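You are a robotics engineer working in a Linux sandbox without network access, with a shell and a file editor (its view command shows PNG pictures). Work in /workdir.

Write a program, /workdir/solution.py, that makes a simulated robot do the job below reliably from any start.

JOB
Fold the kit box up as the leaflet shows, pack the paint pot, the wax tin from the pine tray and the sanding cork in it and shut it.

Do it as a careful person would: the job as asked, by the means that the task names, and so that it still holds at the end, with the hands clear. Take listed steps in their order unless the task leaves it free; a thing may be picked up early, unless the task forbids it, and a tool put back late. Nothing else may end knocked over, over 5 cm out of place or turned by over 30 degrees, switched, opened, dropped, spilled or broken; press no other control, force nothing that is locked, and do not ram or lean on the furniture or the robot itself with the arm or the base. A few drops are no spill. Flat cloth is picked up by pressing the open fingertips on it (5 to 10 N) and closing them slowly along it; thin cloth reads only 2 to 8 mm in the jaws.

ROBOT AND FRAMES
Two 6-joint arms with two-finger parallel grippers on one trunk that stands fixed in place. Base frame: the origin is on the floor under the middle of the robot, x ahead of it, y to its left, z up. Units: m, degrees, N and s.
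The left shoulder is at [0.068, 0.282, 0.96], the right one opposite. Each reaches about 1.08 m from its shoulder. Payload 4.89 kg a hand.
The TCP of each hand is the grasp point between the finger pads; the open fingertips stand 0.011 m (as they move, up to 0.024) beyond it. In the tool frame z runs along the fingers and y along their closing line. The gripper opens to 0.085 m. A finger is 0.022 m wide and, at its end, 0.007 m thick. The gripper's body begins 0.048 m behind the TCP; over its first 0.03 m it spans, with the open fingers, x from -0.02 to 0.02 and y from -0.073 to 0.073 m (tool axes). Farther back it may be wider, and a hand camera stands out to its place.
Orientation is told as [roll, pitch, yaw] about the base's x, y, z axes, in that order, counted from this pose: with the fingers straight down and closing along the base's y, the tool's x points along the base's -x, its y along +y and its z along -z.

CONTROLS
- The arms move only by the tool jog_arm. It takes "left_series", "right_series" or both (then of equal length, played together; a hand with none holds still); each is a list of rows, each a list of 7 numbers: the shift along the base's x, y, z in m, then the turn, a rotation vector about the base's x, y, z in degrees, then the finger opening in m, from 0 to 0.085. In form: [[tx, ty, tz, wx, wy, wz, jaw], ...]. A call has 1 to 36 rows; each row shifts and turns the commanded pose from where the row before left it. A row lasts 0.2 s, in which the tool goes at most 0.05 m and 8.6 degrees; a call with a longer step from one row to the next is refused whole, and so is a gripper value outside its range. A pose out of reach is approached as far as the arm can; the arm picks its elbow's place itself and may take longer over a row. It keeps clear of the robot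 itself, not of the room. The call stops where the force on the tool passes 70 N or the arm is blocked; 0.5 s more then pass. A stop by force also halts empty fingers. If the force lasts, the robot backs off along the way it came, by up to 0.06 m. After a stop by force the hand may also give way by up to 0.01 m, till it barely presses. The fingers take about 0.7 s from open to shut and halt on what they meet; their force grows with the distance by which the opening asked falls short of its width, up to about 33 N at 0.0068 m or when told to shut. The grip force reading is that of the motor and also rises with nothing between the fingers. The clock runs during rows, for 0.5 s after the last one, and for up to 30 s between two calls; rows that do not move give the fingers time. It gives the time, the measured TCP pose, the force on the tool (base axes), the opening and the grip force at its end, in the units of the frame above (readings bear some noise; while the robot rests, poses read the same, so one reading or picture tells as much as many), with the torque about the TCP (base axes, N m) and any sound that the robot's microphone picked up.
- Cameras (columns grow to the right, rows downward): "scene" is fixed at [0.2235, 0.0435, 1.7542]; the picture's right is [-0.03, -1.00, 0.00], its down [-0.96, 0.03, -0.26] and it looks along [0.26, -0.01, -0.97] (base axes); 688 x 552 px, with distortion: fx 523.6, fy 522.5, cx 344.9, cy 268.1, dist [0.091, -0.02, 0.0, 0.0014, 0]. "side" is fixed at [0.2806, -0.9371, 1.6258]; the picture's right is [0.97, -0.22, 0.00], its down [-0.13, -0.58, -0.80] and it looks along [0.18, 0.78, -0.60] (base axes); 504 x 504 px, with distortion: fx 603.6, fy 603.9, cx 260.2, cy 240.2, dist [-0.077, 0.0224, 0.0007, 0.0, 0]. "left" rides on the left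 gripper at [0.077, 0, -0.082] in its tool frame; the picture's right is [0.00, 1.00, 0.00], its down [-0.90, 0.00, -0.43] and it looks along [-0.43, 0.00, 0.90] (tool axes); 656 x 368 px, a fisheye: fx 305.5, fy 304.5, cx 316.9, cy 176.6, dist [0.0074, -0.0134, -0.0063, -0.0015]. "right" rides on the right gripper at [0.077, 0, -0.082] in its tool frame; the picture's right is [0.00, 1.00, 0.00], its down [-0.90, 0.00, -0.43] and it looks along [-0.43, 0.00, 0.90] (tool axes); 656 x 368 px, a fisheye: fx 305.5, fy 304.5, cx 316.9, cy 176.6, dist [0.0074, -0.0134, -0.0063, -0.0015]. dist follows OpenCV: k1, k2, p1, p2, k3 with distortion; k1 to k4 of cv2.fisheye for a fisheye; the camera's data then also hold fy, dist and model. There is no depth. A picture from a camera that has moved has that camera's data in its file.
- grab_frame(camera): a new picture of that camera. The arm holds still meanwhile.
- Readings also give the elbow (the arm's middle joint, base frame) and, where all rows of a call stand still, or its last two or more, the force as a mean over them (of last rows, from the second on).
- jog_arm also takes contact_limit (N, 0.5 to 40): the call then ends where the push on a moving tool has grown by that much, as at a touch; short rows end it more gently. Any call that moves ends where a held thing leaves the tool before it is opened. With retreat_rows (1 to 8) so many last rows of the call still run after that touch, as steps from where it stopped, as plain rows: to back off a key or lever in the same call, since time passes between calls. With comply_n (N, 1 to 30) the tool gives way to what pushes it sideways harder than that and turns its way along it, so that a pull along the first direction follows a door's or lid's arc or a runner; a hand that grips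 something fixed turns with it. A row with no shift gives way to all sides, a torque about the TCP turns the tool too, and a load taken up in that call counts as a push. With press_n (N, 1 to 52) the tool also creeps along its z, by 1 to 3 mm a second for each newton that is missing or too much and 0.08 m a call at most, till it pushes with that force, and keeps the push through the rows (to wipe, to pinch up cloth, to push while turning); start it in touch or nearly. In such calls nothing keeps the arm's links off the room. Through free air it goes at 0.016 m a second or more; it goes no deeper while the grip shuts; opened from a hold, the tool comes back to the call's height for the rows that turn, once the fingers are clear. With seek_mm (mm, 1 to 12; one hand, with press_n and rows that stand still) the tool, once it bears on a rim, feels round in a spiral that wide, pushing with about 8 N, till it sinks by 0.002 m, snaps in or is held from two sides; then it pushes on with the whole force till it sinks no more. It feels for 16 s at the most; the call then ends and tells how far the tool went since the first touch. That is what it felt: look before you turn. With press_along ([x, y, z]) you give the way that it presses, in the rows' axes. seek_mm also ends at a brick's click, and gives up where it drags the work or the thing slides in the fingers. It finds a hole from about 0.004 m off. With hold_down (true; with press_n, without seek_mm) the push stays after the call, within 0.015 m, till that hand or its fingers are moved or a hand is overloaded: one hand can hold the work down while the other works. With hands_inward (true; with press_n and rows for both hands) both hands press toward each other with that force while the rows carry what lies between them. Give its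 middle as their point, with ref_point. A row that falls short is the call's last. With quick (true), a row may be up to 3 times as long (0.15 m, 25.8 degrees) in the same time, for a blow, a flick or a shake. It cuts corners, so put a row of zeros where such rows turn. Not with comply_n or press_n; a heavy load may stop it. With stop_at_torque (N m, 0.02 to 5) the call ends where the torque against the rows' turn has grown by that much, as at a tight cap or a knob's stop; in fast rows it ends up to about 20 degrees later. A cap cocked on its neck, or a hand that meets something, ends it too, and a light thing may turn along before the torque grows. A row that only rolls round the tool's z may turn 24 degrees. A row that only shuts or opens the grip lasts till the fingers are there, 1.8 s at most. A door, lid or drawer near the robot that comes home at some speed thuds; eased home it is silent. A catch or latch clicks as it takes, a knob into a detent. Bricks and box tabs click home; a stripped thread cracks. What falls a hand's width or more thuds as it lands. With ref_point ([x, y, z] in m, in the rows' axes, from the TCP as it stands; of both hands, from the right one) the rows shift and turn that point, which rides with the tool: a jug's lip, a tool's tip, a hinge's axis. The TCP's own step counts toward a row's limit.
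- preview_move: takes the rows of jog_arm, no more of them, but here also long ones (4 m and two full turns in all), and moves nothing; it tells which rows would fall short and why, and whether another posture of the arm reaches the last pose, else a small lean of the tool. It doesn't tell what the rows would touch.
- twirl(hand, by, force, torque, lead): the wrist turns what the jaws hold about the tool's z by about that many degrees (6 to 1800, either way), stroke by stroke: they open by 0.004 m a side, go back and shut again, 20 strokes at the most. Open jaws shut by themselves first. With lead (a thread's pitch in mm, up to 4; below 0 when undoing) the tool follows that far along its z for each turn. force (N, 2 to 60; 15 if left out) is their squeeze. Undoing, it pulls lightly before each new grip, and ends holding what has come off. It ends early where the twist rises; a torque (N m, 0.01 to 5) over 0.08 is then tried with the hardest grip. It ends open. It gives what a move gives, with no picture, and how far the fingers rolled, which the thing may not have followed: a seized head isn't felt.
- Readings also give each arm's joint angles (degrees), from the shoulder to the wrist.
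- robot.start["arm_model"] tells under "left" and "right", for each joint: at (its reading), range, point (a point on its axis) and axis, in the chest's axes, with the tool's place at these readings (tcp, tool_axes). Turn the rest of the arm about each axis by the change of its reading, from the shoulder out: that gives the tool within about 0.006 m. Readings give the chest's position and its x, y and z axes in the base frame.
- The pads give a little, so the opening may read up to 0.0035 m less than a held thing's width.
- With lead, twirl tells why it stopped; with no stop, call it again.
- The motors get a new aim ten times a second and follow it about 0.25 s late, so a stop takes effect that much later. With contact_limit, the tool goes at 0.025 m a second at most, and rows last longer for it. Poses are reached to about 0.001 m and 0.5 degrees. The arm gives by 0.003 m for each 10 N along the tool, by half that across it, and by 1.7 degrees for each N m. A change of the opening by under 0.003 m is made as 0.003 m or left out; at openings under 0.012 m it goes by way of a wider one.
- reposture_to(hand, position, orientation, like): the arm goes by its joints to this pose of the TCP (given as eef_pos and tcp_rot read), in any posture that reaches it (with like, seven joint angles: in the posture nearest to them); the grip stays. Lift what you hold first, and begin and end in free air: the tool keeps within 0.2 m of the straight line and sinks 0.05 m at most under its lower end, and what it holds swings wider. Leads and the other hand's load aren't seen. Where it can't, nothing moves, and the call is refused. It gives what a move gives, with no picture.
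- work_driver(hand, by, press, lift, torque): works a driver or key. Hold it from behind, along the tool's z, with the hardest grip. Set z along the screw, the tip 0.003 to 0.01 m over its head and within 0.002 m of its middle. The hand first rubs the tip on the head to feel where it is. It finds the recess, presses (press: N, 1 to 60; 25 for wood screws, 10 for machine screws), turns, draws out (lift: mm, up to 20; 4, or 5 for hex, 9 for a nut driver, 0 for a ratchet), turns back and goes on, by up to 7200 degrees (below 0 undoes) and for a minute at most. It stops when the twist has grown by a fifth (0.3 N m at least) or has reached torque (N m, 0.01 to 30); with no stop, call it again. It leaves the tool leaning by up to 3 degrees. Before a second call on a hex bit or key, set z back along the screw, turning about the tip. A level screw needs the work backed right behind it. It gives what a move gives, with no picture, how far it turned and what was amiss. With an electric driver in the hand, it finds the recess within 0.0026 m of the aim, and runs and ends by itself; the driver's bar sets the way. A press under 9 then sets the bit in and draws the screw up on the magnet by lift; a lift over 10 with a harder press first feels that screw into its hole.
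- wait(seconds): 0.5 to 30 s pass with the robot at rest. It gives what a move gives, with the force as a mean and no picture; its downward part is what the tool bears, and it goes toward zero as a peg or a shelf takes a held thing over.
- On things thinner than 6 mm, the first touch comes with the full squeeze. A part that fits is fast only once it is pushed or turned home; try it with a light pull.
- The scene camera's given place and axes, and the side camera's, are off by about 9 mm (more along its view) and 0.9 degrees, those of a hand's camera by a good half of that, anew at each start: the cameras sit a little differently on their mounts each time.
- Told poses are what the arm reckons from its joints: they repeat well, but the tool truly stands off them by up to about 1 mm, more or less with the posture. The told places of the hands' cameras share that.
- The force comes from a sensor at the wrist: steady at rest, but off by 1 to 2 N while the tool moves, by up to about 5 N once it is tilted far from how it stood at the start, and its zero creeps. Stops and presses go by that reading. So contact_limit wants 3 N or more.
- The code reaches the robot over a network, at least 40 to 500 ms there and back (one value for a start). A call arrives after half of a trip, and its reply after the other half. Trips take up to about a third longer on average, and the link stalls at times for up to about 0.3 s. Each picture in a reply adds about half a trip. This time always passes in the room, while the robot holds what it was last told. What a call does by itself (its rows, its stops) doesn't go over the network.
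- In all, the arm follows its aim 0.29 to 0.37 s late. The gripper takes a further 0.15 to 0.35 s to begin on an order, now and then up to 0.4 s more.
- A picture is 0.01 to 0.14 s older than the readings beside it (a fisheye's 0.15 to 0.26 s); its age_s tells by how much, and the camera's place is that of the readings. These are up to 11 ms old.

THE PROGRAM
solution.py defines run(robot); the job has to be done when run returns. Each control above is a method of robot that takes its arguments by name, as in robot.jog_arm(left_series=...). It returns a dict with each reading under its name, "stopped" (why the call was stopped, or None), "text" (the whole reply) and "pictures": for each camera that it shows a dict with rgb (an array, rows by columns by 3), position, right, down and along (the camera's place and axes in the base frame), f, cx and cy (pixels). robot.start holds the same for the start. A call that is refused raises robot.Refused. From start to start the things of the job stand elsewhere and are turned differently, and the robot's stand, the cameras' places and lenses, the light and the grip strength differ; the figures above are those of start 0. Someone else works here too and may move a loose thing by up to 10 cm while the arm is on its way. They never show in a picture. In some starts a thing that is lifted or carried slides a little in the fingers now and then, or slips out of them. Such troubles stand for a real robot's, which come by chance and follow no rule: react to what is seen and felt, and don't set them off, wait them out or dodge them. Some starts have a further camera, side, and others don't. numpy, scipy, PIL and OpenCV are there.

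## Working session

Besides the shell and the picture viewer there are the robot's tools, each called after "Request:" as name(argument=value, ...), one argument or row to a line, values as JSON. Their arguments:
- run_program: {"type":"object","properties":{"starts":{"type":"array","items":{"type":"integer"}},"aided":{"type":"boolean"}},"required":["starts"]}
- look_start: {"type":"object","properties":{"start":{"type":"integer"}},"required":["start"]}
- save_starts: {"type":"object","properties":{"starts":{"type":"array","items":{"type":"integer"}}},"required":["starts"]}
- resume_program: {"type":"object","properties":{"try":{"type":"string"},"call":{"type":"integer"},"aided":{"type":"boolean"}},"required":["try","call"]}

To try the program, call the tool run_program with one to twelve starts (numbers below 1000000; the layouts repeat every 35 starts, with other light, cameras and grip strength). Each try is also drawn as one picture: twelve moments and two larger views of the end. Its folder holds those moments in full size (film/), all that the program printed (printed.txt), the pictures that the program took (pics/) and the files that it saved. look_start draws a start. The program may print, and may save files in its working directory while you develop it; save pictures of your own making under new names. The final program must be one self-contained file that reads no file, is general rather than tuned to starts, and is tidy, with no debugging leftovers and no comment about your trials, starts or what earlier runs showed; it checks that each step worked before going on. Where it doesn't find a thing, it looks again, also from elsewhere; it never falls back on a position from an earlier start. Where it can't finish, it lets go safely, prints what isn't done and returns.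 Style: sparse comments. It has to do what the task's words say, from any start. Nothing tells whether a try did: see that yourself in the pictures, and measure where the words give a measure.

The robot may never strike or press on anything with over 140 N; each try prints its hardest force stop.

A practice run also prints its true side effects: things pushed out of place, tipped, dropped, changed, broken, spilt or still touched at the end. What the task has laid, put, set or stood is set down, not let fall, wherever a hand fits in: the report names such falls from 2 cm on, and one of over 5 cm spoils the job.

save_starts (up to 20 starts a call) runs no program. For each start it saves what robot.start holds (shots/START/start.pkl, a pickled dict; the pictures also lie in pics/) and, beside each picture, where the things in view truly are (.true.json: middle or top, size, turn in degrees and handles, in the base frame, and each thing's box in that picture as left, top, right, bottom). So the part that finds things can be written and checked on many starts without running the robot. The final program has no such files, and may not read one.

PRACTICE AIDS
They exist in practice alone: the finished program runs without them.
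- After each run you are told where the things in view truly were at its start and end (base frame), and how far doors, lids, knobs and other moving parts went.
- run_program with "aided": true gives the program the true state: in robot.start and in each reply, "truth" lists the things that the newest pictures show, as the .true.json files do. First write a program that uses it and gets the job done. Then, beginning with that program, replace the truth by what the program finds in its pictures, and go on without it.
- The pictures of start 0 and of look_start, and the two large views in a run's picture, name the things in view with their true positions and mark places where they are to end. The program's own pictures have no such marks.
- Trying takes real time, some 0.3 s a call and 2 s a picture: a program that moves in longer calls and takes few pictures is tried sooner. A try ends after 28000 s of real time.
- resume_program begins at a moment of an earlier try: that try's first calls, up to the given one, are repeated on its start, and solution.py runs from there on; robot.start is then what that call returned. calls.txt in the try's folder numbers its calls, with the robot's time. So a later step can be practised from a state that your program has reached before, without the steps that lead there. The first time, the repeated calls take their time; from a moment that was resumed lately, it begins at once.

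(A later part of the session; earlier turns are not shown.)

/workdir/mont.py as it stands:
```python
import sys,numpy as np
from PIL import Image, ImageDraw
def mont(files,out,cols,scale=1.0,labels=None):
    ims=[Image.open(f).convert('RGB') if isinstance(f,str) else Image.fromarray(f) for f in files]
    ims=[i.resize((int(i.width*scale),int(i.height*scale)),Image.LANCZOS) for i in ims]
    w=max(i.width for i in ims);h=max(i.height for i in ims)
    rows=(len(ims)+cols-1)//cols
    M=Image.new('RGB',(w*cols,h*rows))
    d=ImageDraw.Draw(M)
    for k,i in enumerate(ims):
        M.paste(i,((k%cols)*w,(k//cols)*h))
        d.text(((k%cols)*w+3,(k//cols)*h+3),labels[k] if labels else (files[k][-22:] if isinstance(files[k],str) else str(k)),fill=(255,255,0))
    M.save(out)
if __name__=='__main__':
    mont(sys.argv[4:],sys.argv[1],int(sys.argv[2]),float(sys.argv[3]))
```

Request:
run_program(
  starts=[29],
  aided=true,
)

```text
start 29: the program ran to its end; ended at 106 s after 44 calls; force stops 0; side effects: kit box is still touched; picture: runs/007_start29/film.png
truly, at the start (base frame, m): kit box middle [0.446, 0.186, 0.741], turned -90.0 degrees; paint pot middle [0.308, -0.203, 0.756], turned -24.0 degrees; kit box inside top [0.447, 0.186, 0.742], turned -90.0 degrees; wax tin middle [0.339, -0.134, 0.754], turned -24.0 degrees; sanding cork middle [0.371, -0.063, 0.754], turned -24.0 degrees; kit box left lid wing middle [0.638, 0.286, 0.741], turned to 0.0 degrees (shut 90.0, open 0.0); kit box lid middle [0.635, 0.186, 0.741], turned to 0.0 degrees (shut 90.0, open 0.0); kit box left back ear middle [0.542, 0.296, 0.741], turned to 0.0 degrees (shut 90.0, open 0.0); kit box back wall middle [0.542, 0.186, 0.741], turned to -0.0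 degrees (shut 90.0, open 0.0); kit box lid flap middle [0.723, 0.186, 0.741], turned to 0.0 degrees (shut 90.0, open 0.0); kit box right lid wing middle [0.638, 0.085, 0.741], turned to 0.0 degrees (shut 90.0, open 0.0); kit box right back ear middle [0.541, 0.076, 0.741], turned to 0.0 degrees (shut 90.0, open 0.0); kit box left side middle [0.446, 0.296, 0.741], turned to -0.0 degrees (shut 90.0, open 0.0); pine tray middle [0.34, -0.132, 0.746], turned -24.0 degrees; yellow t-shirt middle [0.889, 0.306, 0.775], its own corners (two of the hem, then the upper outer ends) [[0.913, 0.246, 0.741], [0.866, 0.297, 0.741], [0.9, 0.412, 0.741], [0.928, 0.33, 0.741]], the middle of its top edge [0.91, 0.322, 0.817], 17% lying open; kit box right side middle [0.446, 0.076, 0.741], turned to -0.0 degrees (shut 90.0, open 0.0)
truly, at the end (base frame, m): kit box middle [0.447, 0.187, 0.741], turned -90.0 degrees; paint pot middle [0.308, -0.203, 0.756], turned -24.0 degrees; kit box inside top [0.449, 0.187, 0.742], turned -90.0 degrees; wax tin middle [0.339, -0.134, 0.754], turned -24.0 degrees; sanding cork middle [0.371, -0.063, 0.754], turned -24.0 degrees; kit box left side middle [0.448, 0.297, 0.741], turned to 0.0 degrees (shut 90.0, open 0.0); kit box right side middle [0.447, 0.101, 0.768], turned to 85.8 degrees (shut 90.0, open 0.0); kit box right front ear middle [0.355, 0.086, 0.766], turned to -33.0 degrees (shut 90.0, open 0.0); kit box right back ear middle [0.537, 0.085, 0.766], turned to -34.7 degrees (shut 90.0, open 0.0); kit box front wall middle [0.351, 0.187, 0.741], turned to -0.0 degrees (shut 90.0, open 0.0); kit box back wall middle [0.544, 0.186, 0.741], turned to 0.0 degrees (shut 90.0, open 0.0); kit box left back ear middle [0.543, 0.296,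 0.741], turned to 0.0 degrees (shut 90.0, open 0.0); kit box left front ear middle [0.351, 0.297, 0.741], turned to 0.0 degrees (shut 90.0, open 0.0); kit box wall top middle [0.322, 0.188, 0.741], turned to -0.0 degrees (shut 90.0, open 0.0); kit box inner wall middle [0.294, 0.188, 0.741], turned to -0.0 degrees (shut 90.0, open 0.0); kit box lid middle [0.636, 0.186, 0.741], turned to -0.0 degrees (shut 90.0, open 0.0)
truly, parts that move: kit box left lid wing turns from 90 (shut) to 0 (open) degrees: 0 at the start, 0 to 0 on the way, 0 at the end; kit box lid turns from 90 (shut) to 0 (open) degrees: 0 at the start, 0 to 0 on the way, -0 at the end; kit box left back ear turns from 90 (shut) to 0 (open) degrees: 0 at the start, 0 to 0 on the way, 0 at the end; kit box back wall turns from 90 (shut) to 0 (open) degrees: -0 at the start, -0 to -0 on the way, 0 at the end; kit box lid flap turns from 90 (shut) to 0 (open) degrees: 0 at the start, 0 to 0 on the way, 0 at the end; kit box right lid wing turns from 90 (shut) to 0 (open) degrees: 0 at the start, 0 to 0 on the way, 0 at the end; kit box right back ear turns from 90 (shut) to 0 (open) degrees: 0 at the start, -44.1 to 0 on the way, -34.7 at the end; kit box left side turns from 90 (shut) to 0 (open) degrees: -0 at the start, -0 to -0 on the way, 0 at the end
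127.7836   33.8003] [ 1.3 -6.8  2.8] [-3.9  1.5 24.3] None
    {'right side': 40.5} [0.446, 0.187, 0.741] -90.0 0
[13] t=17.7  right tip [0.4456 0.0386 0.7699] err [-0.5  2.5 -0.1] F [ 0.3 -0.2 -0.5] jaw 0.0  
    {'right side': 15.6} [0.446, 0.187, 0.741] -90.0 0
[15] t=22.3  right tip [0.4465 0.0766 0.7769] err [ 0.5 -1.5  1.3] F [-1.4 -4.   3. ] jaw 0.0  
    {'right side': 62.1} [0.447, 0.189, 0.741] -90.0 0
[17] t=24.6  right tip [0.4454 0.0369 0.7595] err [-0.5  0.9 -0.5] F [-0.4  0.  -0.4] jaw 0.0  
    {'right side': 29.2} [0.447, 0.188, 0.741] -90.0 0
[19] t=27.7 90 right tip [0.4463 0.099  0.7881] err [0.2 0.9 7.1] F [-2.4 -2.  17. ] jaw 0.0  
    {'right side': 90.2} [0.447, 0.188, 0.741] -90.0 0
[21] t=30.8  right tip [0.4454 0.0355 0.7571] err [-0.6 -0.5 -7.9] F [-0.1 -0.6 -0.2] jaw 0.0  
    {'right side': 34.1} [0.447, 0.188, 0.741] -90.0 0
[23] t=34.1 110 right tip [0.4462 0.1111 0.7788] err [ 0.2 -0.6  0.2] F [ 0.  -2.3 -0.2] jaw 0.0  
    {'right side': 112.1} [0.447, 0.188, 0.741] -90.0 0
[25] t=37.6  right tip [0.4461 0.0364 0.7653] err [0.1 0.4 0.3] F [-0.1 -0.2 -0.1] jaw 0.0  
    {'right side': 57.3} [0.447, 0.188, 0.741] -90.0 0
[27] t=41.4 130 right tip [0.4465 0.1233 0.7722] err [ 0.5 -0.4  0.6] F [ 0.4 -1.1  0.8] jaw 0.0  
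    {'right side': 129.3} [0.447, 0.188, 0.741] -90.0 0
[29] t=45.5  right tip [0.4459 0.037  0.7646] err [-0.1  1.  -0.4] F [ 0.2 -0.2 -0.2] jaw 0.0  
    {'right side': 66.9} [0.447, 0.188, 0.741] -90.0 0
[31] t=49.6 150 right tip [0.4456 0.1312 0.7632] err [-0.4 -1.3  2.2] F [-1.1 -5.2  5.6] jaw 0.0  
    {'right back ear': -13.8, 'right side': 145.4, 'right front ear': -13.8} [0.447, 0.188, 0.741] -90.0 0
[33] t=53.9  right tip [0.4459 0.0371 0.7629] err [-0.3  1.  -2.1] F [-0.6  0.4 -0.2] jaw 0.0  
    {'right back ear': -4.6, 'right side': 76.8, 'right front ear': -4.7} [0.447, 0.188, 0.741] -90.0 0
[35] t=58.5 165 right tip [0.4465 0.135  0.7575] err [ 0.6 -1.6  6.1] F [-3.3 -8.9 14.9] jaw 0.0  
    {'right back ear': -44.1, 'right side': 155.7, 'right front ear': -44.2} [0.447, 0.188, 0.741] -90.0 0
[37] t=63.0  right tip [0.4458 0.0376 0.7594] err [-0.2  1.4 -5.6] F [0.2 0.1 0.1] jaw 0.0  
    {'right back ear': -34.7, 'right side': 85.9, 'right front ear': -33.0} [0.447, 0.188, 0.741] -90.0 0
    {'right back ear': -34.7, 'right side': 85.9, 'right front ear': -33.0} [0.447, 0.187, 0.741] -90.0 0
    {'right back ear': -34.7, 'right side': 85.8, 'right front ear': -33.0} [0.447, 0.187, 0.741] -90.0 0
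```

```bash
cd /workdir; sed -n 6,14p runs/007_start29/printed.txt; pip list 2>/dev/null | head -30
```

```text
[5] t=8.0  right tip [0.4461 0.04   0.7399] err [ 0.2 -0.  -0.1] F [-0.2 -0.1  1.1] jaw 0.0  
[6] t=9.8  right tip [0.4463 0.0448 0.7398] err [ 0.2 -3.  -0.2] F [ 2.1 -8.8  0.7] jaw 0.0  
[   0.2265 -141.0669   -0.1991] [ 1.8 -8.8  1.1] [-3.9  0.5 24.4] None
[   0.2265 -141.0669   -0.1991] [ 1.6 -8.6  0.9] [-3.9  0.7 24.4] None
[   0.2426 -137.4093   17.901 ] [ 0.1 -8.6  1.2] [-3.8  1.2 24.2] None
    {'right side': 19.8} [0.446, 0.186, 0.741] -90.0 0
[   0.2839 -127.7836   33.8003] [ 1.3 -6.8  2.8] [-3.9  1.5 24.3] None
    {'right side': 40.5} [0.446, 0.187, 0.741] -90.0 0
[13] t=17.7  right tip [0.4456 0.0386 0.7699] err [-0.5  2.5 -0.1] F [ 0.3 -0.2 -0.5] jaw 0.0  
```

```bash
cd /workdir; cat > base.py <<'E'
import numpy as np, pickle, time
from scipy.spatial.transform import Rotation as Rot
R0=np.diag([-1.,1,-1])
np.set_printoptions(suppress=True,precision=1,linewidth=200)
def R2rpy(R): return Rot.from_matrix(R@R0.T).as_euler('xyz',degrees=True)
def rpy2R(rpy): return Rot.from_euler('xyz',rpy,degrees=True).as_matrix()@R0
def rot(ax,deg):
    ax=np.asarray(ax,float); return Rot.from_rotvec(ax/np.linalg.norm(ax)*deg,degrees=True).as_matrix()
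X,Y,Z=np.eye(3)
def sin(a): return np.sin(np.radians(a))
def cos(a): return np.cos(np.radians(a))
def span(a,b,step): return np.linspace(a,b,int(np.ceil(abs(b-a)/step))+1)
def reach(jaw): return (np.sqrt(57.15**2-(jaw/2-5.5)**2)-32.9)
HANDS=('left','right')
class Bot:
    """poses in mm; waypoints are (tip, R, jaw) in the box frame"""
    def __init__(s,robot):
        s.r=robot; s.st=dict(robot.start); s.T={}; s.n=0
        s.take(robot.start)
        s.jaw={h:min(85,1000*s.st[h+'_opening']) for h in HANDS}
        s.cmd={}
        for h in HANDS: s.sync(h)
        s.o=np.zeros(3); s.Rb=np.eye(3)
    def take(s,r):
        s.st.update(r)
        tr=r.get('truth')
        if tr:
            for t in (tr['things'] if isinstance(tr,dict) else tr): s.T[t['name']]=t
    def pose(s,h): return 1000*np.array(s.st[h+'_eef_pos']),rpy2R(s.st[h+'_tcp_rot'])
    def F(s,h): return np.array(s.st[h+'_contact_force'])
    def sync(s,h):
        p,R=s.pose(h); f=R.T@s.F(h)
        s.cmd[h]=(p-R@(f*[.15,.15,.3]),R)
    def tip(s,h,cmd=False):
        p,R=s.cmd[h] if cmd else s.pose(h)
        return s.Rb.T@(p+R[:,2]*reach(s.jaw[h])-s.o)
    def ori(s,h): return s.Rb.T@s.cmd[h][1]
    def go(s,step=40,ang=8,say='',**k):
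        way={h:k.pop(h) for h in HANDS if h in k}
        n=max(len(w) for w in way.values())
        for h in way:
            p,R=s.pose(h)
            if np.linalg.norm(s.F(h))<2.5 and np.linalg.norm(p-s.cmd[h][0])>1.5: s.cmd[h]=(p,R)
        cur={h:s.cmd[h]+(s.jaw[h],) for h in way}
        rows={h:[] for h in way}
        for i in range(n):
            m=1;D={}
            for h in way:
                p0,Ra,j0=cur[h]; t1,Rb,j=way[h][min(i,len(way[h])-1)]
                t1=s.o+s.Rb@np.asarray(t1,float); Rb=s.Rb@Rb; t0=p0+Ra[:,2]*reach(j0)
                w=Rot.from_matrix(Rb@Ra.T).as_rotvec(degrees=True)
                D[h]=(t0,t1,Ra,w,j0,j)
                m=max(m,int(np.ceil(np.linalg.norm(t1-t0)/step)),int(np.ceil(np.linalg.norm(w)/ang)))
            for h in way:
                t0,t1,Ra,w,j0,j=D[h]
                for q in range(1,m+1):
                    R=Rot.from_rotvec(w*q/m,degrees=True).as_matrix()@Ra; jq=j0+(j-j0)*q/m
                    p=t0+(t1-t0)*q/m-R[:,2]*reach(jq)
                    rows[h].append([float(x) for x in list((p-cur[h][0])/1000)+list(w/m)+[min(0.085,max(0,jq/1000))]]); cur[h]=(p,R,jq)
        N=len(next(iter(rows.values())))
        if 'press_along' in k: k['press_along']=[float(x) for x in s.Rb@np.array(k['press_along'],float)]
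        for a in range(0,N,36):
            r=s.r.jog_arm(**{h+'_series':rows[h][a:a+36] for h in way},**k); s.take(r); s.n+=1
            if r['stopped']: break
        for h in way:
            s.cmd[h]=cur[h][:2]; s.jaw[h]=cur[h][2]
            err=s.Rb.T@(s.pose(h)[0]-cur[h][0])
            if r['stopped'] or 'press_n' in k: s.sync(h)
            extra=[l for l in r['text'].split('\n') if not l.startswith(('left','right','time','chest','stopped'))]
            if say or r['stopped'] or extra or np.abs(err).max()>4:
                print(f"[{s.n}] {s.st['time_s']} {say} {h[0]} tip",s.tip(h),'err',err,'F',s.Rb.T@s.F(h),'jaw',round(s.st[h+'_opening']*1000,1),(r['stopped'] or '')[:90],extra or '')
        return r
    def look(s,*cams):
        for c in cams or ('scene',):
            r=s.r.grab_frame(camera=c); s.take(r); s.n+=1
        B=s.T.get('kit box',{})
        print(f'   [{s.n}]',{''.join(w[0] for w in n[8:].split()) if n[8:]!='lid' else 'lid':t['now'] for n,t in s.T.items() if 'now' in t and abs(t['now'])>0.7},s.Rb.T@(1000*np.array(B.get('centre'))-s.o),B.get('yaw'),B.get('tilt'))
        return r
    def frame(s):
        b=s.T['kit box']; s.Rb=rot(Z,b['yaw']+90); s.o=1000*np.array(b['centre'][:2]+[0.74])
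def V(*a): return np.array(a,float)
def tool(az=0,lean=0,yaw=0):
    """body leans by lean toward azimuth az; yaw about the fingers"""
    return rot([-sin(az),cos(az),0],lean)@rot(Z,yaw)@R0
def other(h): return 'left' if h=='right' else 'right'
def hold(b,h,u,v,R,n=25):
    b.go(**{h:[(V(u,v,80),R,0),(V(u,v,8),R,0)]})
    b.go(**{h:[(V(u,v,8),R,0)]*3},press_n=n,press_along=[0,0,-1],hold_down=True)
def up(b,h,w=90,jaw=None):
    t=b.tip(h); b.go(**{h:[(V(t[0],t[1],w),b.ori(h),b.jaw[h] if jaw is None else jaw)]})
def lift(b,h,hinge,out,L,R,half,top=44):
    """raise the panel that lies from hinge along out; returns where its hinge is felt"""
    hinge=np.asarray(hinge,float); out=np.asarray(out,float)
    p=hinge+out*(L+half+7)
    b.go(**{h:[(p+80*Z,R,0),(p+12*Z,R,0)]})
    b.go(**{h:[(p+0.3*Z,R,0)]},step=5)
    b.go(**{h:[(p-out*10.5,R,0)]},step=2,press_n=2,say='edge')
    t=b.tip(h,True); t[2]=0
    b.go(**{h:[(t-out*L*(1-cos(a))+Z*L*sin(a),R,0) for a in span(0,top,4)[1:]]},say='lifted')
def sweep(hinge,out,angles,r,half):
    return [np.asarray(hinge)+np.asarray(out)*(r*cos(a)+half)+Z*(1+r*sin(a)+(2 if a>100 else 0)) for a in angles]
def ear(b,h,s,e,top=155,side=80,w=24):
    R=tool(); H=V(e*67.3,s*(83.5+(w+10)/np.tan(np.radians(side))),w); r=36
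    def at(a):
        d=V(e*cos(a),-s*sin(a),0); n=V(e*sin(a),s*cos(a),0)
        return H+r*d+n*(11*abs(sin(a))+3.5*abs(cos(a))+1)
    way=[(at(a)+V(0,s*46,0),R,85) for a in span(-15,115,13)]
    b.go(**{h:[(way[0][0]+Z*60,R,85)]})
    b.go(**{h:way},say='ear')
    gap=47*np.tan(np.radians(180-top))+2
    c=V(e*(67.3-36),H[1]+s*(1-gap/2),w)
    b.go(**{h:[(c,R,gap)]*2},step=3,say='pinch')
    b.look(h)
    b.go(**{h:way[::-1][:1]},step=4)
    b.go(**{h:way[::-1][1:6]+[(way[::-1][5][0]+Z*60,R,85)]})
E
cat > e.py <<'E'
def run(robot):
    b=Bot(robot); b.frame()
    for s,h in((-1,'right'),(1,'left')):
        g=other(h); R=tool()
        b.go(**{h:[(V(0,s*150,120),R,0)],g:[(V(0,-s*30,120),tool(-90*s,30),0)]})
        hold(b,g,0,-s*25,tool(-90*s,25))
        H=V(0,s*83.5,0); out=V(0,s,0)
        lift(b,h,H,out,53,R,5)
        A=span(55,146,10)
        way=[(p,R,0) for p in sweep(H,out,A,42,5)]
        b.go(**{h:way},say='fold'); b.look(h)
        if s<0: robot.wait(seconds=20); b.look(h)
        else:
            for k in range(3):
                b.go(**{h:way[::-1]}); b.look(h); b.go(**{h:way})
        b.go(**{h:way[::-1]+[(V(0,s*130,50),R,0)]}); b.look(h)
        up(b,h)
        for e in(-1,1):
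            ear(b,h,s,e); b.look(h)
        up(b,g,120); up(b,h,120)
    b.go(left=[(V(100,250,200),tool(),0)],right=[(V(100,-300,200),tool(),0)])
    b.look('scene','side')
E
cat base.py e.py > solution.py
```

```text
(no output)
```

Request:
run_program(
  starts=[29],
  aided=true,
)

```text
start 29: the program ran to its end; ended at 150 s after 70 calls; force stops 1, the hardest at 70 N; side effects: none; picture: runs/008_start29/film.png
truly, at the start (base frame, m): kit box middle [0.446, 0.186, 0.741], turned -90.0 degrees; paint pot middle [0.308, -0.203, 0.756], turned -24.0 degrees; kit box inside top [0.447, 0.186, 0.742], turned -90.0 degrees; wax tin middle [0.339, -0.134, 0.754], turned -24.0 degrees; sanding cork middle [0.371, -0.063, 0.754], turned -24.0 degrees; kit box left lid wing middle [0.638, 0.286, 0.741], turned to 0.0 degrees (shut 90.0, open 0.0); kit box lid middle [0.635, 0.186, 0.741], turned to 0.0 degrees (shut 90.0, open 0.0); kit box left back ear middle [0.542, 0.296, 0.741], turned to 0.0 degrees (shut 90.0, open 0.0); kit box back wall middle [0.542, 0.186, 0.741], turned to -0.0 degrees (shut 90.0, open 0.0); kit box lid flap middle [0.723, 0.186, 0.741], turned to 0.0 degrees (shut 90.0, open 0.0); kit box right lid wing middle [0.638, 0.085, 0.741], turned to 0.0 degrees (shut 90.0, open 0.0); kit box right back ear middle [0.541, 0.076, 0.741], turned to 0.0 degrees (shut 90.0, open 0.0); kit box left side middle [0.446, 0.296, 0.741], turned to -0.0 degrees (shut 90.0, open 0.0); pine tray middle [0.34, -0.132, 0.746], turned -24.0 degrees; yellow t-shirt middle [0.889, 0.306, 0.775], its own corners (two of the hem, then the upper outer ends) [[0.913, 0.246, 0.741], [0.866, 0.297, 0.741], [0.9, 0.412, 0.741],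 [0.928, 0.33, 0.741]], the middle of its top edge [0.91, 0.322, 0.817], 17% lying open; kit box right side middle [0.446, 0.076, 0.741], turned to -0.0 degrees (shut 90.0, open 0.0)
truly, at the end (base frame, m): kit box middle [0.458, 0.208, 0.741], turned -94.0 degrees; paint pot middle [0.308, -0.203, 0.756], turned -24.0 degrees; kit box inside top [0.459, 0.208, 0.742], turned -94.0 degrees; wax tin middle [0.339, -0.134, 0.754], turned -24.0 degrees; sanding cork middle [0.371, -0.063, 0.754], turned -24.0 degrees; kit box left back ear middle [0.56, 0.311, 0.741], turned to 0.6 degrees (shut 90.0, open 0.0); kit box left side middle [0.465, 0.318, 0.741], turned to 0.0 degrees (shut 90.0, open 0.0); kit box left lid wing middle [0.656, 0.295, 0.741], turned to 0.0 degrees (shut 90.0, open 0.0); kit box right back ear middle [0.546, 0.101, 0.761], turned to -1.5 degrees (shut 90.0, open 0.0); pine tray middle [0.34, -0.132, 0.746], turned -24.0 degrees; kit box left front ear middle [0.369, 0.324, 0.741], turned to 0.1 degrees (shut 90.0, open 0.0); kit box right side middle [0.451, 0.108, 0.762], turned to 50.8 degrees (shut 90.0, open 0.0); kit box right lid wing middle [0.643, 0.095, 0.741], turned to 0.0 degrees (shut 90.0, open 0.0); kit box back wall middle [0.554, 0.202, 0.741], turned to -0.0 degrees (shut 90.0, open 0.0); kit box lid middle [0.646, 0.195, 0.741], turned to -0.0 degrees (shut 90.0, open 0.0); kit box right front ear middle [0.355, 0.114, 0.761], turned to -1.2 degrees (shut 90.0, open 0.0)
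truly, parts that move: kit box left lid wing turns from 90 (shut) to 0 (open) degrees: 0 at the start, 0 to 0 on the way, 0 at the end; kit box lid turns from 90 (shut) to 0 (open) degrees: 0 at the start, 0 to 0 on the way, -0 at the end; kit box left back ear turns from 90 (shut) to 0 (open) degrees: 0 at the start, 0 to 0.6 on the way, 0.6 at the end; kit box back wall turns from 90 (shut) to 0 (open) degrees: -0 at the start, -0 to -0 on the way, -0 at the end; kit box lid flap turns from 90 (shut) to 0 (open) degrees: 0 at the start, 0 to 0 on the way, 0 at the end; kit box right lid wing turns from 90 (shut) to 0 (open) degrees: 0 at the start, 0 to 0 on the way, 0 at the end; kit box right back ear turns from 90 (shut) to 0 (open) degrees: 0 at the start, -1.6 to 0 on the way, -1.5 at the end; kit box left side turns from 90 (shut) to 0 (open) degrees: -0 at the start, -0 to 0.1 on the way, 0 at the end
e hardest at 70 N']
[48] 111.8  l tip [ -0.8 129.9  49.7] err [-0.8 -0.1 -0.3] F [-0.1  0.1  0. ] jaw 0.0  ['stops so far: 1, the hardest at 70 N']
   [49] {'rbe': -1.5, 'rs': 49.2, 'rfe': -1.2} [12. 22.  1.] -94.0 0
[50] 113.3  l tip [ -1.3 129.5  90.3] err [-0.5 -0.4  0.3] F [-0.3  0.2 -0.4] jaw 0.0  ['stops so far: 1, the hardest at 70 N']
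[51] 114.7  l tip [-100.5  151.1   83.6] err [-0.4 -0.7 -0.4] F [ 0.4 -0.1 -0.1] jaw 85.2  ['stops so far: 1, the hardest at 70 N']
[52] 118.0 ear l tip [-63.7  97.1  23.7] err [-0.3 -0.5 -0.3] F [-0.4  0.1  0. ] jaw 85.2  ['stops so far: 1, the hardest at 70 N']
[53] 121.6 pinch l tip [-31.2  77.6  23.6] err [ 0.1 -1.  -0.4] F [-0.5  0.4 -0.2] jaw 24.0  ['stops so far: 1, the hardest at 70 N']
   [54] {'rbe': -1.5, 'rs': 49.2, 'rfe': -1.2} [12. 23.  1.] -94.0 0
[55] 124.8  l tip [-62.9  96.7  23.6] err [ 0.5 -0.9 -0.4] F [ 0.6 -0.5  0.2] jaw 85.2  ['stops so far: 1, the hardest at 70 N']
[56] 127.9  l tip [-98.  114.8  82.9] err [ 1.4 -0.6 -1.1] F [-0.2  0.1 -0.2] jaw 85.2  ['stops so far: 1, the hardest at 70 N']
   [57] {'rbe': -1.5, 'rs': 49.2, 'rfe': -1.2} [12. 23.  1.] -94.0 0
[58] 131.1  l tip [ 98.9 151.4  84.7] err [-1.3 -0.4  0.7] F [-0.3 -0.1 -0.1] jaw 85.2  ['stops so far: 1, the hardest at 70 N']
[59] 134.4 ear l tip [63.  98.2 23.8] err [-0.4  0.6 -0.2] F [0.2 0.1 0.1] jaw 85.2  ['stops so far: 1, the hardest at 70 N']
[60] 138.0 pinch l tip [31.2 78.5 23.5] err [-0.1 -0.  -0.5] F [0.4 0.2 0. ] jaw 23.6  ['stops so far: 1, the hardest at 70 N']
   [61] {'rbe': -1.5, 'rs': 49.2, 'rfe': -1.2} [12. 23.  1.] -94.0 0
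[62] 141.2  l tip [63.1 97.7 23.3] err [-0.3  0.1 -0.7] F [-0.5 -0.3  0.1] jaw 85.2  ['stops so far: 1, the hardest at 70 N']
[63] 143.4  l tip [ 99.  115.6  83.5] err [-0.4  0.2 -0.5] F [-0.5  0.2 -0.3] jaw 85.2  ['stops so far: 1, the hardest at 70 N']
   [64] {'rbe': -1.5, 'rs': 49.2, 'rfe': -1.2} [12. 23.  1.] -94.0 0
[65] 145.3  r tip [ -0.3 -26.4 115.5] err [-1.6 -2.4 -4.4] F [-0.8 -0.4 -0.6] jaw 0.0  ['stops so far: 1, the hardest at 70 N']
[66] 146.4  l tip [ 97.8 115.8 119.9] err [-1.3  0.3 -0.1] F [ 0.   0.1 -0.7] jaw 85.2  ['stops so far: 1, the hardest at 70 N']
[67] 148.8  l tip [ 98.9 249.8 199.2] err [-1.1 -0.1 -0.8] F [-0.1 -0.2 -0.1] jaw 0.0  ['stops so far: 1, the hardest at 70 N']
[67] 148.8  r tip [  99.4 -299.8  200.3] err [-0.6  0.1  0.3] F [ 0.2  0.1 -0.4] jaw 0.0  ['stops so far: 1, the hardest at 70 N']
   [69] {'rbe': -1.5, 'rs': 50.8, 'rfe': -1.2} [12. 22.  1.] -94.0 0
```

```bash
cd /workdir; sed "s/\['stops so.*//" runs/008_start29/printed.txt | head -36; sed -i "s/'time','chest','stopped'/'time','chest','stopped','stops so'/" base.py
```

```text
[3] 5.4  l tip [-0.3 24.8  2. ] err [-0.3 -0.  -6. ] F [-4.9  0.5 25.2] jaw 0.0  
[6] 10.6 edge r tip [   0.1 -141.2   -0.1] err [ 0.1 -2.9 -0.1] F [ -0.2 -10.2   3.8] jaw 0.0  
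[7] 13.6 lifted r tip [   0.1 -124.7   37.8] err [-0.1 -0.1  1. ] F [ 1.  -5.8  2.9] jaw 0.0  
[8] 15.4 fold r tip [ -0.5 -92.3  47.9] err [ -0.4 -38.9  21.4] F [-1.7 -1.8  2.3] jaw 0.0 stopped in row 6 (right hand): the force on the tool passed its limit at 70 N (the reading 
   [9] {'rs': 86.9} [0. 1. 1.] -90.0 0
   [10] {'rs': 86.9} [1. 1. 1.] -90.0 0
[11] 40.2  r tip [  -0.6 -130.5   50.1] err [-0.6 -0.5  0.1] F [ 0.  -0.3 -0.5] jaw 0.0  
   [12] {'rs': 67.1} [1. 1. 1.] -90.0 0
[13] 41.7  r tip [  -0.6 -130.3   90.3] err [-0.   0.2  0.3] F [-0.3 -0.4 -0.2] jaw 0.0  
[14] 43.2  r tip [-100.3 -152.1   84. ] err [-0.2 -0.3  0. ] F [-0.3 -0.5  0.1] jaw 85.2  
[15] 46.4 ear r tip [-63.3 -97.5  24.1] err [0.1 0.1 0.1] F [ 0.  -0.5 -0.5] jaw 85.2  
[16] 50.0 pinch r tip [-31.  -78.   24.2] err [0.2 0.5 0.2] F [-0.3 -0.2  0.1] jaw 24.0  
   [17] {'rs': 57.9, 'rfe': -1.6} [12. 19.  1.] -97.0 0
[18] 53.2  r tip [-62.8 -97.1  24.6] err [0.5 0.5 0.6] F [0.  0.  0.2] jaw 85.2  
[19] 55.4  r tip [ -98.8 -114.7   84.2] err [0.6 0.7 0.2] F [-0.5 -0.2 -0.3] jaw 85.2  
   [20] {'rs': 56.2, 'rfe': -1.2} [12. 19.  1.] -97.0 0
[21] 57.7  r tip [ 100.8 -151.8   83.9] err [ 0.6 -0.  -0.1] F [-0.3  0.1  0.1] jaw 85.2  
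[22] 61.0 ear r tip [ 64.3 -97.2  24.2] err [0.9 0.4 0.2] F [-0.1 -0.4 -0.4] jaw 85.2  
[23] 64.6 pinch r tip [ 31.5 -77.9  24.1] err [0.1 0.6 0.1] F [ 0.  -0.5 -0.3] jaw 24.4  
   [24] {'rbe': -1.5, 'rs': 61.0, 'rfe': -1.2} [11. 22.  1.] -94.0 0
[25] 67.9  r tip [ 64.  -97.4  23.9] err [ 0.6  0.2 -0.1] F [-0.1  0.1 -0.2] jaw 84.8  
[26] 70.1  r tip [  99.  -114.5   84.3] err [-0.4  0.9  0.3] F [-0.2  0.2 -0.4] jaw 84.8  
   [27] {'rbe': -1.5, 'rs': 61.0, 'rfe': -1.2} [11. 22.  1.] -94.0 0
[28] 72.0  l tip [ -0.   27.7 126.8] err [-0.5  2.   6.8] F [ 0.   0.6 -0.6] jaw 0.0  
[29] 73.1  r tip [  98.7 -113.5  119.8] err [-0.3  0.8 -0.2] F [-0.3 -0.5 -0.2] jaw 84.8  
[30] 74.8  l tip [  0.4 150.  120.6] err [0.4 0.  0.6] F [-0.4 -0.3  0.1] jaw 0.0  
[30] 74.8  r tip [  0.2 -29.1 119.7] err [ 0.   1.  -0.3] F [-0.6 -0.5  0.2] jaw 0.0  
[31] 76.4  r tip [  0.2 -24.3   7.7] err [ 0.2  0.7 -0.3] F [-0.5 -0.1  0.4] jaw 0.0  
[32] 77.9  r tip [  0.2 -24.4   2.3] err [ 0.1  0.4 -5.8] F [-5.7 -4.6 23.8] jaw 0.0  
[33] 79.5  l tip [ -0.  148.   12.5] err [ 0.  -0.5  0.5] F [0.  0.  0.3] jaw 0.0  
[34] 81.0  l tip [  0.1 148.5   1.8] err [0.1 0.  1.5] F [-1.2  0.4  4.4] jaw 0.0  
[35] 83.0 edge l tip [  0.3 138.1   1.8] err [0.3 0.1 1.8] F [0.4 1.6 2. ] jaw 0.0  
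[36] 86.0 lifted l tip [ -0.5 122.9  36.8] err [-0.7 -0.1 -0. ] F [-0.2  0.4 -0.4] jaw 0.0  
[37] 89.1 fold l tip [-0.2 53.4 26. ] err [-0.2 -0.3 -0.5] F [-0.2  0.1  0.2] jaw 0.0  
   [38] {'rbe': -1.5, 'rs': 49.4, 'rfe': -1.2} [11. 22.  1.] -94.0 0
[39] 92.4  l tip [ -0.6 112.8  35. ] err [-0.6  0.2 -0.4] F [-0.2 -1.  -0.2] jaw 0.0  
```

```bash
cd /workdir; python3 - <<'E'
s=open('base.py').read()
s=s.replace("""        return r
    def look""","""        if r['stopped'] and 'changed by' not in r['stopped']:
            s.look('side','scene','left','right'); raise RuntimeError(r['stopped'])
        return r
    def look""")
a=s.index('def lift');c=s.index('def ear')
s=s[:a]+'''def azim(d): return np.degrees(np.arctan2(d[1],d[0]))
def lift(b,h,hinge,out,L,yaw,top=44):
    hinge=np.asarray(hinge,float); out=np.asarray(out,float); R=tool(yaw=yaw)
    p=hinge+out*(L+12)
    b.go(**{h:[(p+80*Z,R,0),(p+12*Z,R,0)]})
    b.go(**{h:[(p+0.3*Z,R,0)]},step=5)
    b.go(**{h:[(p-out*10.5,R,0)]},step=2,press_n=2,say='edge')
    t=b.tip(h,True); t[2]=0
    b.go(**{h:[(t-out*L*(1-cos(a))+Z*L*sin(a),R,0) for a in span(0,top,4)[1:]]},say='lifted')
    b.go(**{h:[(b.tip(h,True)+out*8-Z*4,R,0),(p+out*4+Z*18,R,0)]},step=10)
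def sweep(hinge,out,L,yaw,top,r):
    hinge=np.asarray(hinge,float); out=np.asarray(out,float); way=[]
    R=tool(azim(out),45,yaw)
    way=[(hinge+out*(L+14)+Z*5.5,R,0),(hinge+out*(r+4)+Z*5.5,R,0)]
    for a in span(20,top,10):
        lean=np.interp(a,[60,150],[45,10]); d=out*cos(a)+Z*sin(a); n=out*sin(a)-Z*cos(a)
        R=tool(azim(out),lean,yaw)
        way.append((hinge+Z+r*d+n*(0.8+5*abs(n@R[:,1])+11*abs(n@R[:,0])),R,0))
    return way
'''+s[c:]
open('base.py','w').write(s)
E
cat > e.py <<'E'
def run(robot):
    b=Bot(robot); b.frame()
    for s,h in((-1,'right'),(1,'left')):
        g=other(h); R=tool()
        b.go(**{h:[(V(0,s*150,120),R,0)],g:[(V(0,-s*30,120),tool(-90*s,30),0)]})
        hold(b,g,0,-s*25,tool(-90*s,25))
        H=V(0,s*83.5,0); out=V(0,s,0)
        lift(b,h,H,out,53,0)
        way=sweep(H,out,53,0,146,42)
        b.go(**{h:way},step=10,say='fold'); b.look(h)
        if s<0: robot.wait(seconds=20); b.look(h)
        else:
            for k in range(3):
                b.go(**{h:way[:4:-1]}); b.look(h); b.go(**{h:way[5:]})
        b.go(**{h:way[:4:-1]+[(V(0,s*130,50),R,0)]}); b.look(h)
        up(b,h)
        for e in(-1,1):
            ear(b,h,s,e); b.look(h)
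        up(b,g,120); up(b,h,120)
    b.go(left=[(V(100,250,200),tool(),0)],right=[(V(100,-300,200),tool(),0)])
    b.look('scene','side')
E
cat base.py e.py > solution.py
```

```text
(no output)
```

Request:
run_program(
  starts=[29],
  aided=true,
)

```text
start 29: the program crashed; ended at 54 s after 21 calls; force stops 1, the hardest at 70 N; side effects: kit box is still touched; kit box right front ear is still touched; picture: runs/009_start29/film.png
truly, at the start (base frame, m): kit box middle [0.446, 0.186, 0.741], turned -90.0 degrees; paint pot middle [0.308, -0.203, 0.756], turned -24.0 degrees; kit box inside top [0.447, 0.186, 0.742], turned -90.0 degrees; wax tin middle [0.339, -0.134, 0.754], turned -24.0 degrees; sanding cork middle [0.371, -0.063, 0.754], turned -24.0 degrees; kit box left lid wing middle [0.638, 0.286, 0.741], turned to 0.0 degrees (shut 90.0, open 0.0); kit box lid middle [0.635, 0.186, 0.741], turned to 0.0 degrees (shut 90.0, open 0.0); kit box left back ear middle [0.542, 0.296, 0.741], turned to 0.0 degrees (shut 90.0, open 0.0); kit box back wall middle [0.542, 0.186, 0.741], turned to -0.0 degrees (shut 90.0, open 0.0); kit box lid flap middle [0.723, 0.186, 0.741], turned to 0.0 degrees (shut 90.0, open 0.0); kit box right lid wing middle [0.638, 0.085, 0.741], turned to 0.0 degrees (shut 90.0, open 0.0); kit box right back ear middle [0.541, 0.076, 0.741], turned to 0.0 degrees (shut 90.0, open 0.0); kit box left side middle [0.446, 0.296, 0.741], turned to -0.0 degrees (shut 90.0, open 0.0); pine tray middle [0.34, -0.132, 0.746], turned -24.0 degrees; yellow t-shirt middle [0.889, 0.306, 0.775], its own corners (two of the hem, then the upper outer ends) [[0.913, 0.246, 0.741], [0.866, 0.297, 0.741], [0.9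, 0.412, 0.741], [0.928, 0.33, 0.741]], the middle of its top edge [0.91, 0.322, 0.817], 17% lying open; kit box right side middle [0.446, 0.076, 0.741], turned to -0.0 degrees (shut 90.0, open 0.0)
truly, at the end (base frame, m): kit box middle [0.447, 0.19, 0.741], turned -91.0 degrees; paint pot middle [0.308, -0.203, 0.756], turned -24.0 degrees; kit box inside top [0.448, 0.19, 0.742], turned -91.0 degrees; wax tin middle [0.339, -0.134, 0.754], turned -24.0 degrees; sanding cork middle [0.371, -0.063, 0.754], turned -24.0 degrees; kit box right front ear middle [0.349, 0.127, 0.759], turned to 0.0 degrees (shut 90.0, open 0.0); kit box left side middle [0.448, 0.3, 0.741], turned to 0.2 degrees (shut 90.0, open 0.0); kit box right side middle [0.445, 0.126, 0.759], turned to 136.5 degrees (shut 90.0, open 0.0); kit box front wall middle [0.35, 0.192, 0.741], turned to 0.0 degrees (shut 90.0, open 0.0); kit box back wall middle [0.543, 0.188, 0.741], turned to 0.0 degrees (shut 90.0, open 0.0); kit box wall top middle [0.321, 0.192, 0.741], turned to -0.1 degrees (shut 90.0, open 0.0); kit box left front ear middle [0.352, 0.301, 0.741], turned to 0.4 degrees (shut 90.0, open 0.0); kit box left back ear middle [0.544, 0.298, 0.742], turned to 1.3 degrees (shut 90.0, open 0.0); kit box inner wall middle [0.293, 0.193, 0.741], turned to 0.8 degrees (shut 90.0, open 0.0); kit box right back ear middle [0.541, 0.124, 0.76], turned to -1.2 degrees (shut 90.0, open 0.0); kit box lid middle [0.635, 0.187, 0.741], turned to -0.0 degrees (shut 90.0, open 0.0)
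truly, parts that move: kit box left lid wing turns from 90 (shut) to 0 (open) degrees: 0 at the start, 0 to 0 on the way, 0 at the end; kit box lid turns from 90 (shut) to 0 (open) degrees: 0 at the start, 0 to 0 on the way, -0 at the end; kit box left back ear turns from 90 (shut) to 0 (open) degrees: 0 at the start, 0 to 1.3 on the way, 1.3 at the end; kit box back wall turns from 90 (shut) to 0 (open) degrees: -0 at the start, -0 to -0 on the way, 0 at the end; kit box lid flap turns from 90 (shut) to 0 (open) degrees: 0 at the start, 0 to 0 on the way, 0 at the end; kit box right lid wing turns from 90 (shut) to 0 (open) degrees: 0 at the start, 0 to 0 on the way, 0 at the end; kit box right back ear turns from 90 (shut) to 0 (open) degrees: 0 at the start, -10.4 to 0 on the way, -1.2 at the end; kit box left side turns from 90 (shut) to 0 (open) degrees: -0 at the start, -0 to 0.2 on the way, 0.2 at the end
[3] 5.4  l tip [-0.3 24.8  2. ] err [-0.3 -0.  -6. ] F [-4.9  0.5 25.2] jaw 0.0  
[6] 10.6 edge r tip [   0.1 -141.2   -0.1] err [ 0.1 -2.9 -0.1] F [ -0.2 -10.2   3.8] jaw 0.0  
[7] 13.6 lifted r tip [   0.1 -124.7   37.8] err [-0.1 -0.1  1. ] F [ 1.  -5.8  2.9] jaw 0.0  
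[9] 20.6 fold r tip [  0.1 -51.6  27.2] err [ 0.1 -1.2  0.5] F [-0.5 -4.4  3.4] jaw 0.0  
   [10] {'rbe': -7.5, 'rs': 142.2, 'rfe': -7.6} [1. 2. 1.] -90.0 0
   [11] {'rbe': -10.4, 'rs': 142.8, 'rfe': -10.5} [1. 2. 1.] -90.0 0
   [13] {'rs': 85.2} [1. 2. 1.] -90.0 0
[16] 52.9 ear r tip [ -86.7 -102.4   24.6] err [-23.3  -4.8   0.6] F [-0.5 -0.5  1.3] jaw 85.6 stopped in row 11 (left hand): the force on the tool passed its limit at 70 N (the reading 
   [20] {'lbe': 1.3, 'rbe': -1.2, 'rs': 136.5, 'iw': 0.8} [1. 4. 1.] -91.0 0
Traceback (most recent call last):
  File "solution.py", line 143, in run
    ear(b,h,s,e); b.look(h)
    ~~~^^^^^^^^^
  File "solution.py", line 119, in ear
    b.go(**{h:way},say='ear')
    ~~~~^^^^^^^^^^^^^^^^^^^^^
  File "solution.py", line 73, in go
    s.look('side','scene','left','right'); raise RuntimeError(r['stopped'])
                                           ^^^^^^^^^^^^^^^^^^^^^^^^^^^^^^^^
RuntimeError: stopped in row 11 (left hand): the force on the tool passed its limit at 70 N (the readings are from after the stop); the commanded pose is now the measured one
```

```bash
cd /workdir; ls runs/009_start29/pics | grep png | tail -8; python3 mont.py a.png 2 1 $(ls runs/009_start29/pics/*.png | tail -4)
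```

```text
000_side.png
013_right.png
016_right.png
018_right.png
024_side.png
025_scene.png
026_left.png
027_right.png
```

View /workdir/a.png

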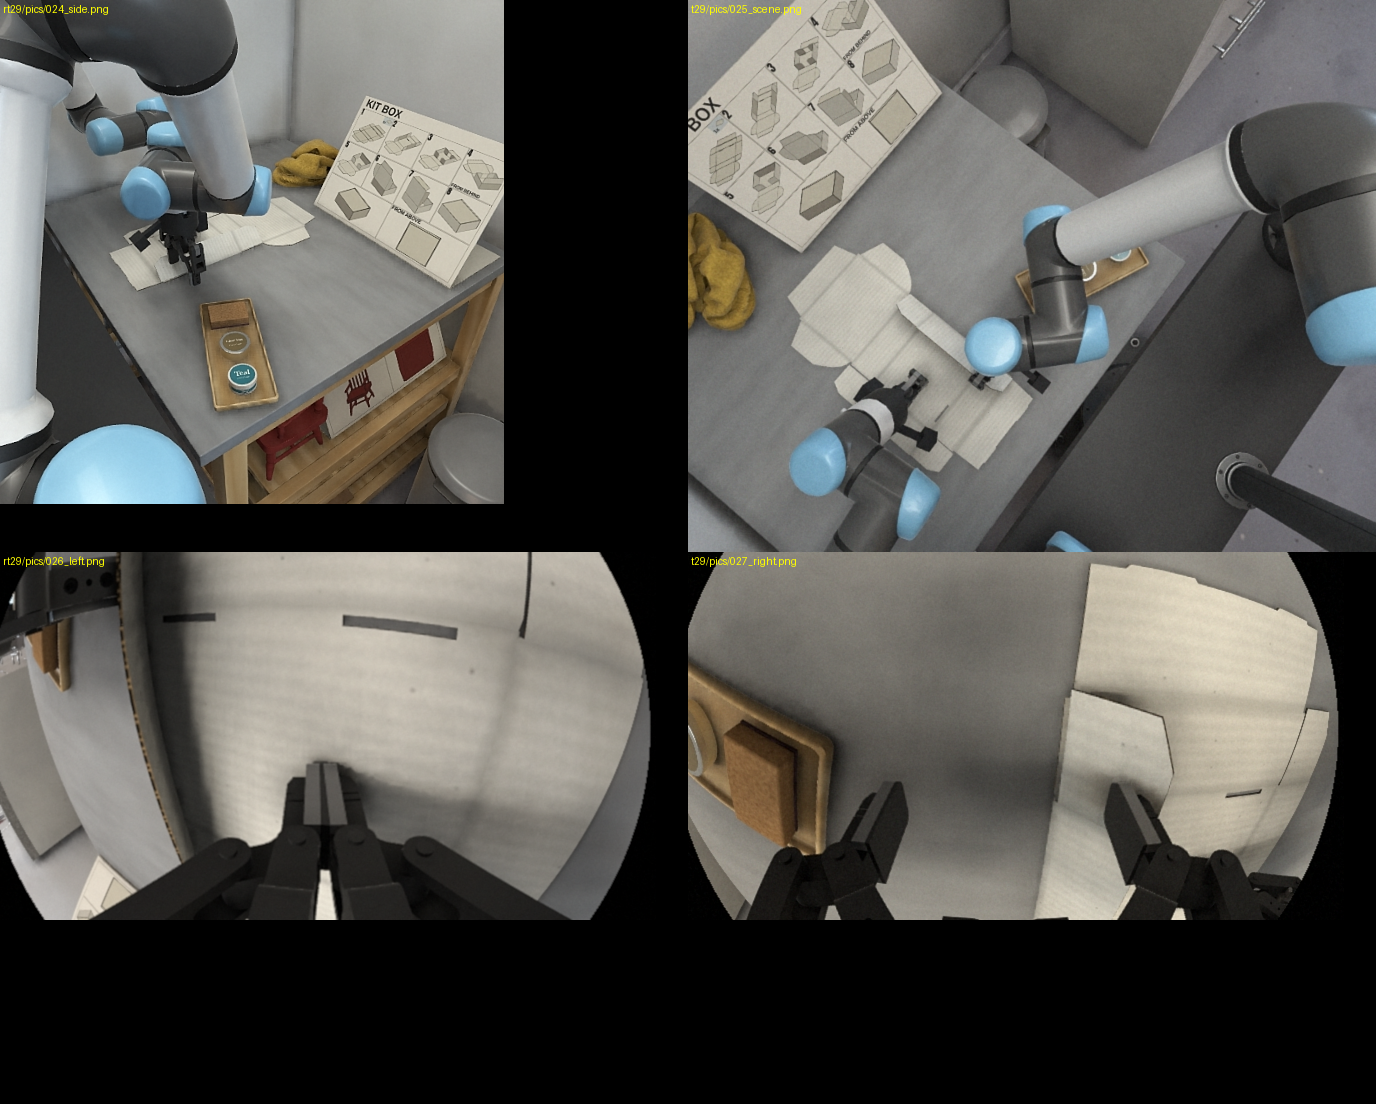

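```bash
cd /workdir
python3 - <<'E'
s=open('base.py').read()
s=s[:s.index('def ear')]+'''def ear(b,h,s,e,top=160,side=83,w=30,dwell=3):
    r=36; wall=83.5+w/np.tan(np.radians(side))
    H=V(e*67.3,s*(83.5+(w+8)/np.tan(np.radians(side))),w)
    def axes(a): return V(e*cos(a),-s*sin(a),0),V(e*sin(a),s*cos(a),0)
    def wrench(a,slack=0):
        d,n=axes(a); y=V(e,0,0)
        for _ in range(4):
            x=np.cross(y,Z)
            f1=H+r*d+n*(11*abs(n@x)+3.5*abs(n@y)+1+slack)
            f2=V(e*26,s*(wall-1-slack-11*abs(x[1])-3.5*abs(y[1])),w)
            y=(f1-f2)/np.linalg.norm(f1-f2)
        yaw=azim(y*-s*e)-90
        return ((f1+f2)/2,tool(yaw=(yaw+180)%360-180),min(85,np.linalg.norm(f1-f2)-7))
    p,R,j=wrench(-8,6)
    b.go(**{h:[(p+Z*60,R,j)]})
    b.go(**{h:[(p,R,j)]+[wrench(a) for a in span(0,100,8)]},step=15,say='wrench'); b.look(h)
    p,R,j=wrench(25,6)
    b.go(**{h:[wrench(a,3) for a in(80,60,40)]+[(p,R,j),(p+Z*55,R,j)]}); b.look(h)
    R=tool()
    def at(a):
        d,n=axes(a)
        return H+r*d+n*(11*abs(sin(a))+3.5*abs(cos(a))+1)
    way=[(at(a)+V(0,s*46,0),R,85) for a in span(20,115,12)]
    b.go(**{h:[(way[0][0]+Z*55,R,85)]+way},say='ear')
    gap=47*np.tan(np.radians(180-top))+2
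    c=V(e*(67.3-36),H[1]+s*(1.5-gap/2),w)
    b.go(**{h:[(c,R,gap)]*(1+5*dwell)},step=3,say='pinch')
    b.look(h)
    b.go(**{h:way[::-1][:1]},step=4)
    b.go(**{h:way[::-1][1:6]+[(way[::-1][5][0]+Z*55,R,85)]})
'''
open('base.py','w').write(s)
E
cat > e.py <<'E'
def run(robot):
    b=Bot(robot); b.frame()
    for s,h in((-1,'right'),(1,'left')):
        g=other(h); R=tool()
        b.go(**{h:[(V(0,s*150,120),R,0)],g:[(V(0,-s*30,120),tool(-90*s,30),0)]})
        hold(b,g,0,-s*25,tool(-90*s,25))
        H=V(0,s*83.5,0); out=V(0,s,0)
        lift(b,h,H,out,53,0)
        way=sweep(H,out,53,0,146,42)
        b.go(**{h:way},step=10,say='fold'); b.look(h)
        if s<0: robot.wait(seconds=8); b.look(h)
        else:
            for k in range(3):
                b.go(**{h:way[:4:-1]}); b.look(h); b.go(**{h:way[5:]})
        b.go(**{h:way[:4:-1]+[(V(0,s*130,50),R,0)]}); b.look(h)
        up(b,h)
        for e in(-1,1):
            ear(b,h,s,e); b.look(h)
        up(b,g,120); up(b,h,120)
    b.go(left=[(V(100,250,200),tool(),0)],right=[(V(100,-300,200),tool(),0)])
    b.look('scene','side')
E
cat base.py e.py > solution.py
```

```text
(no output)
```

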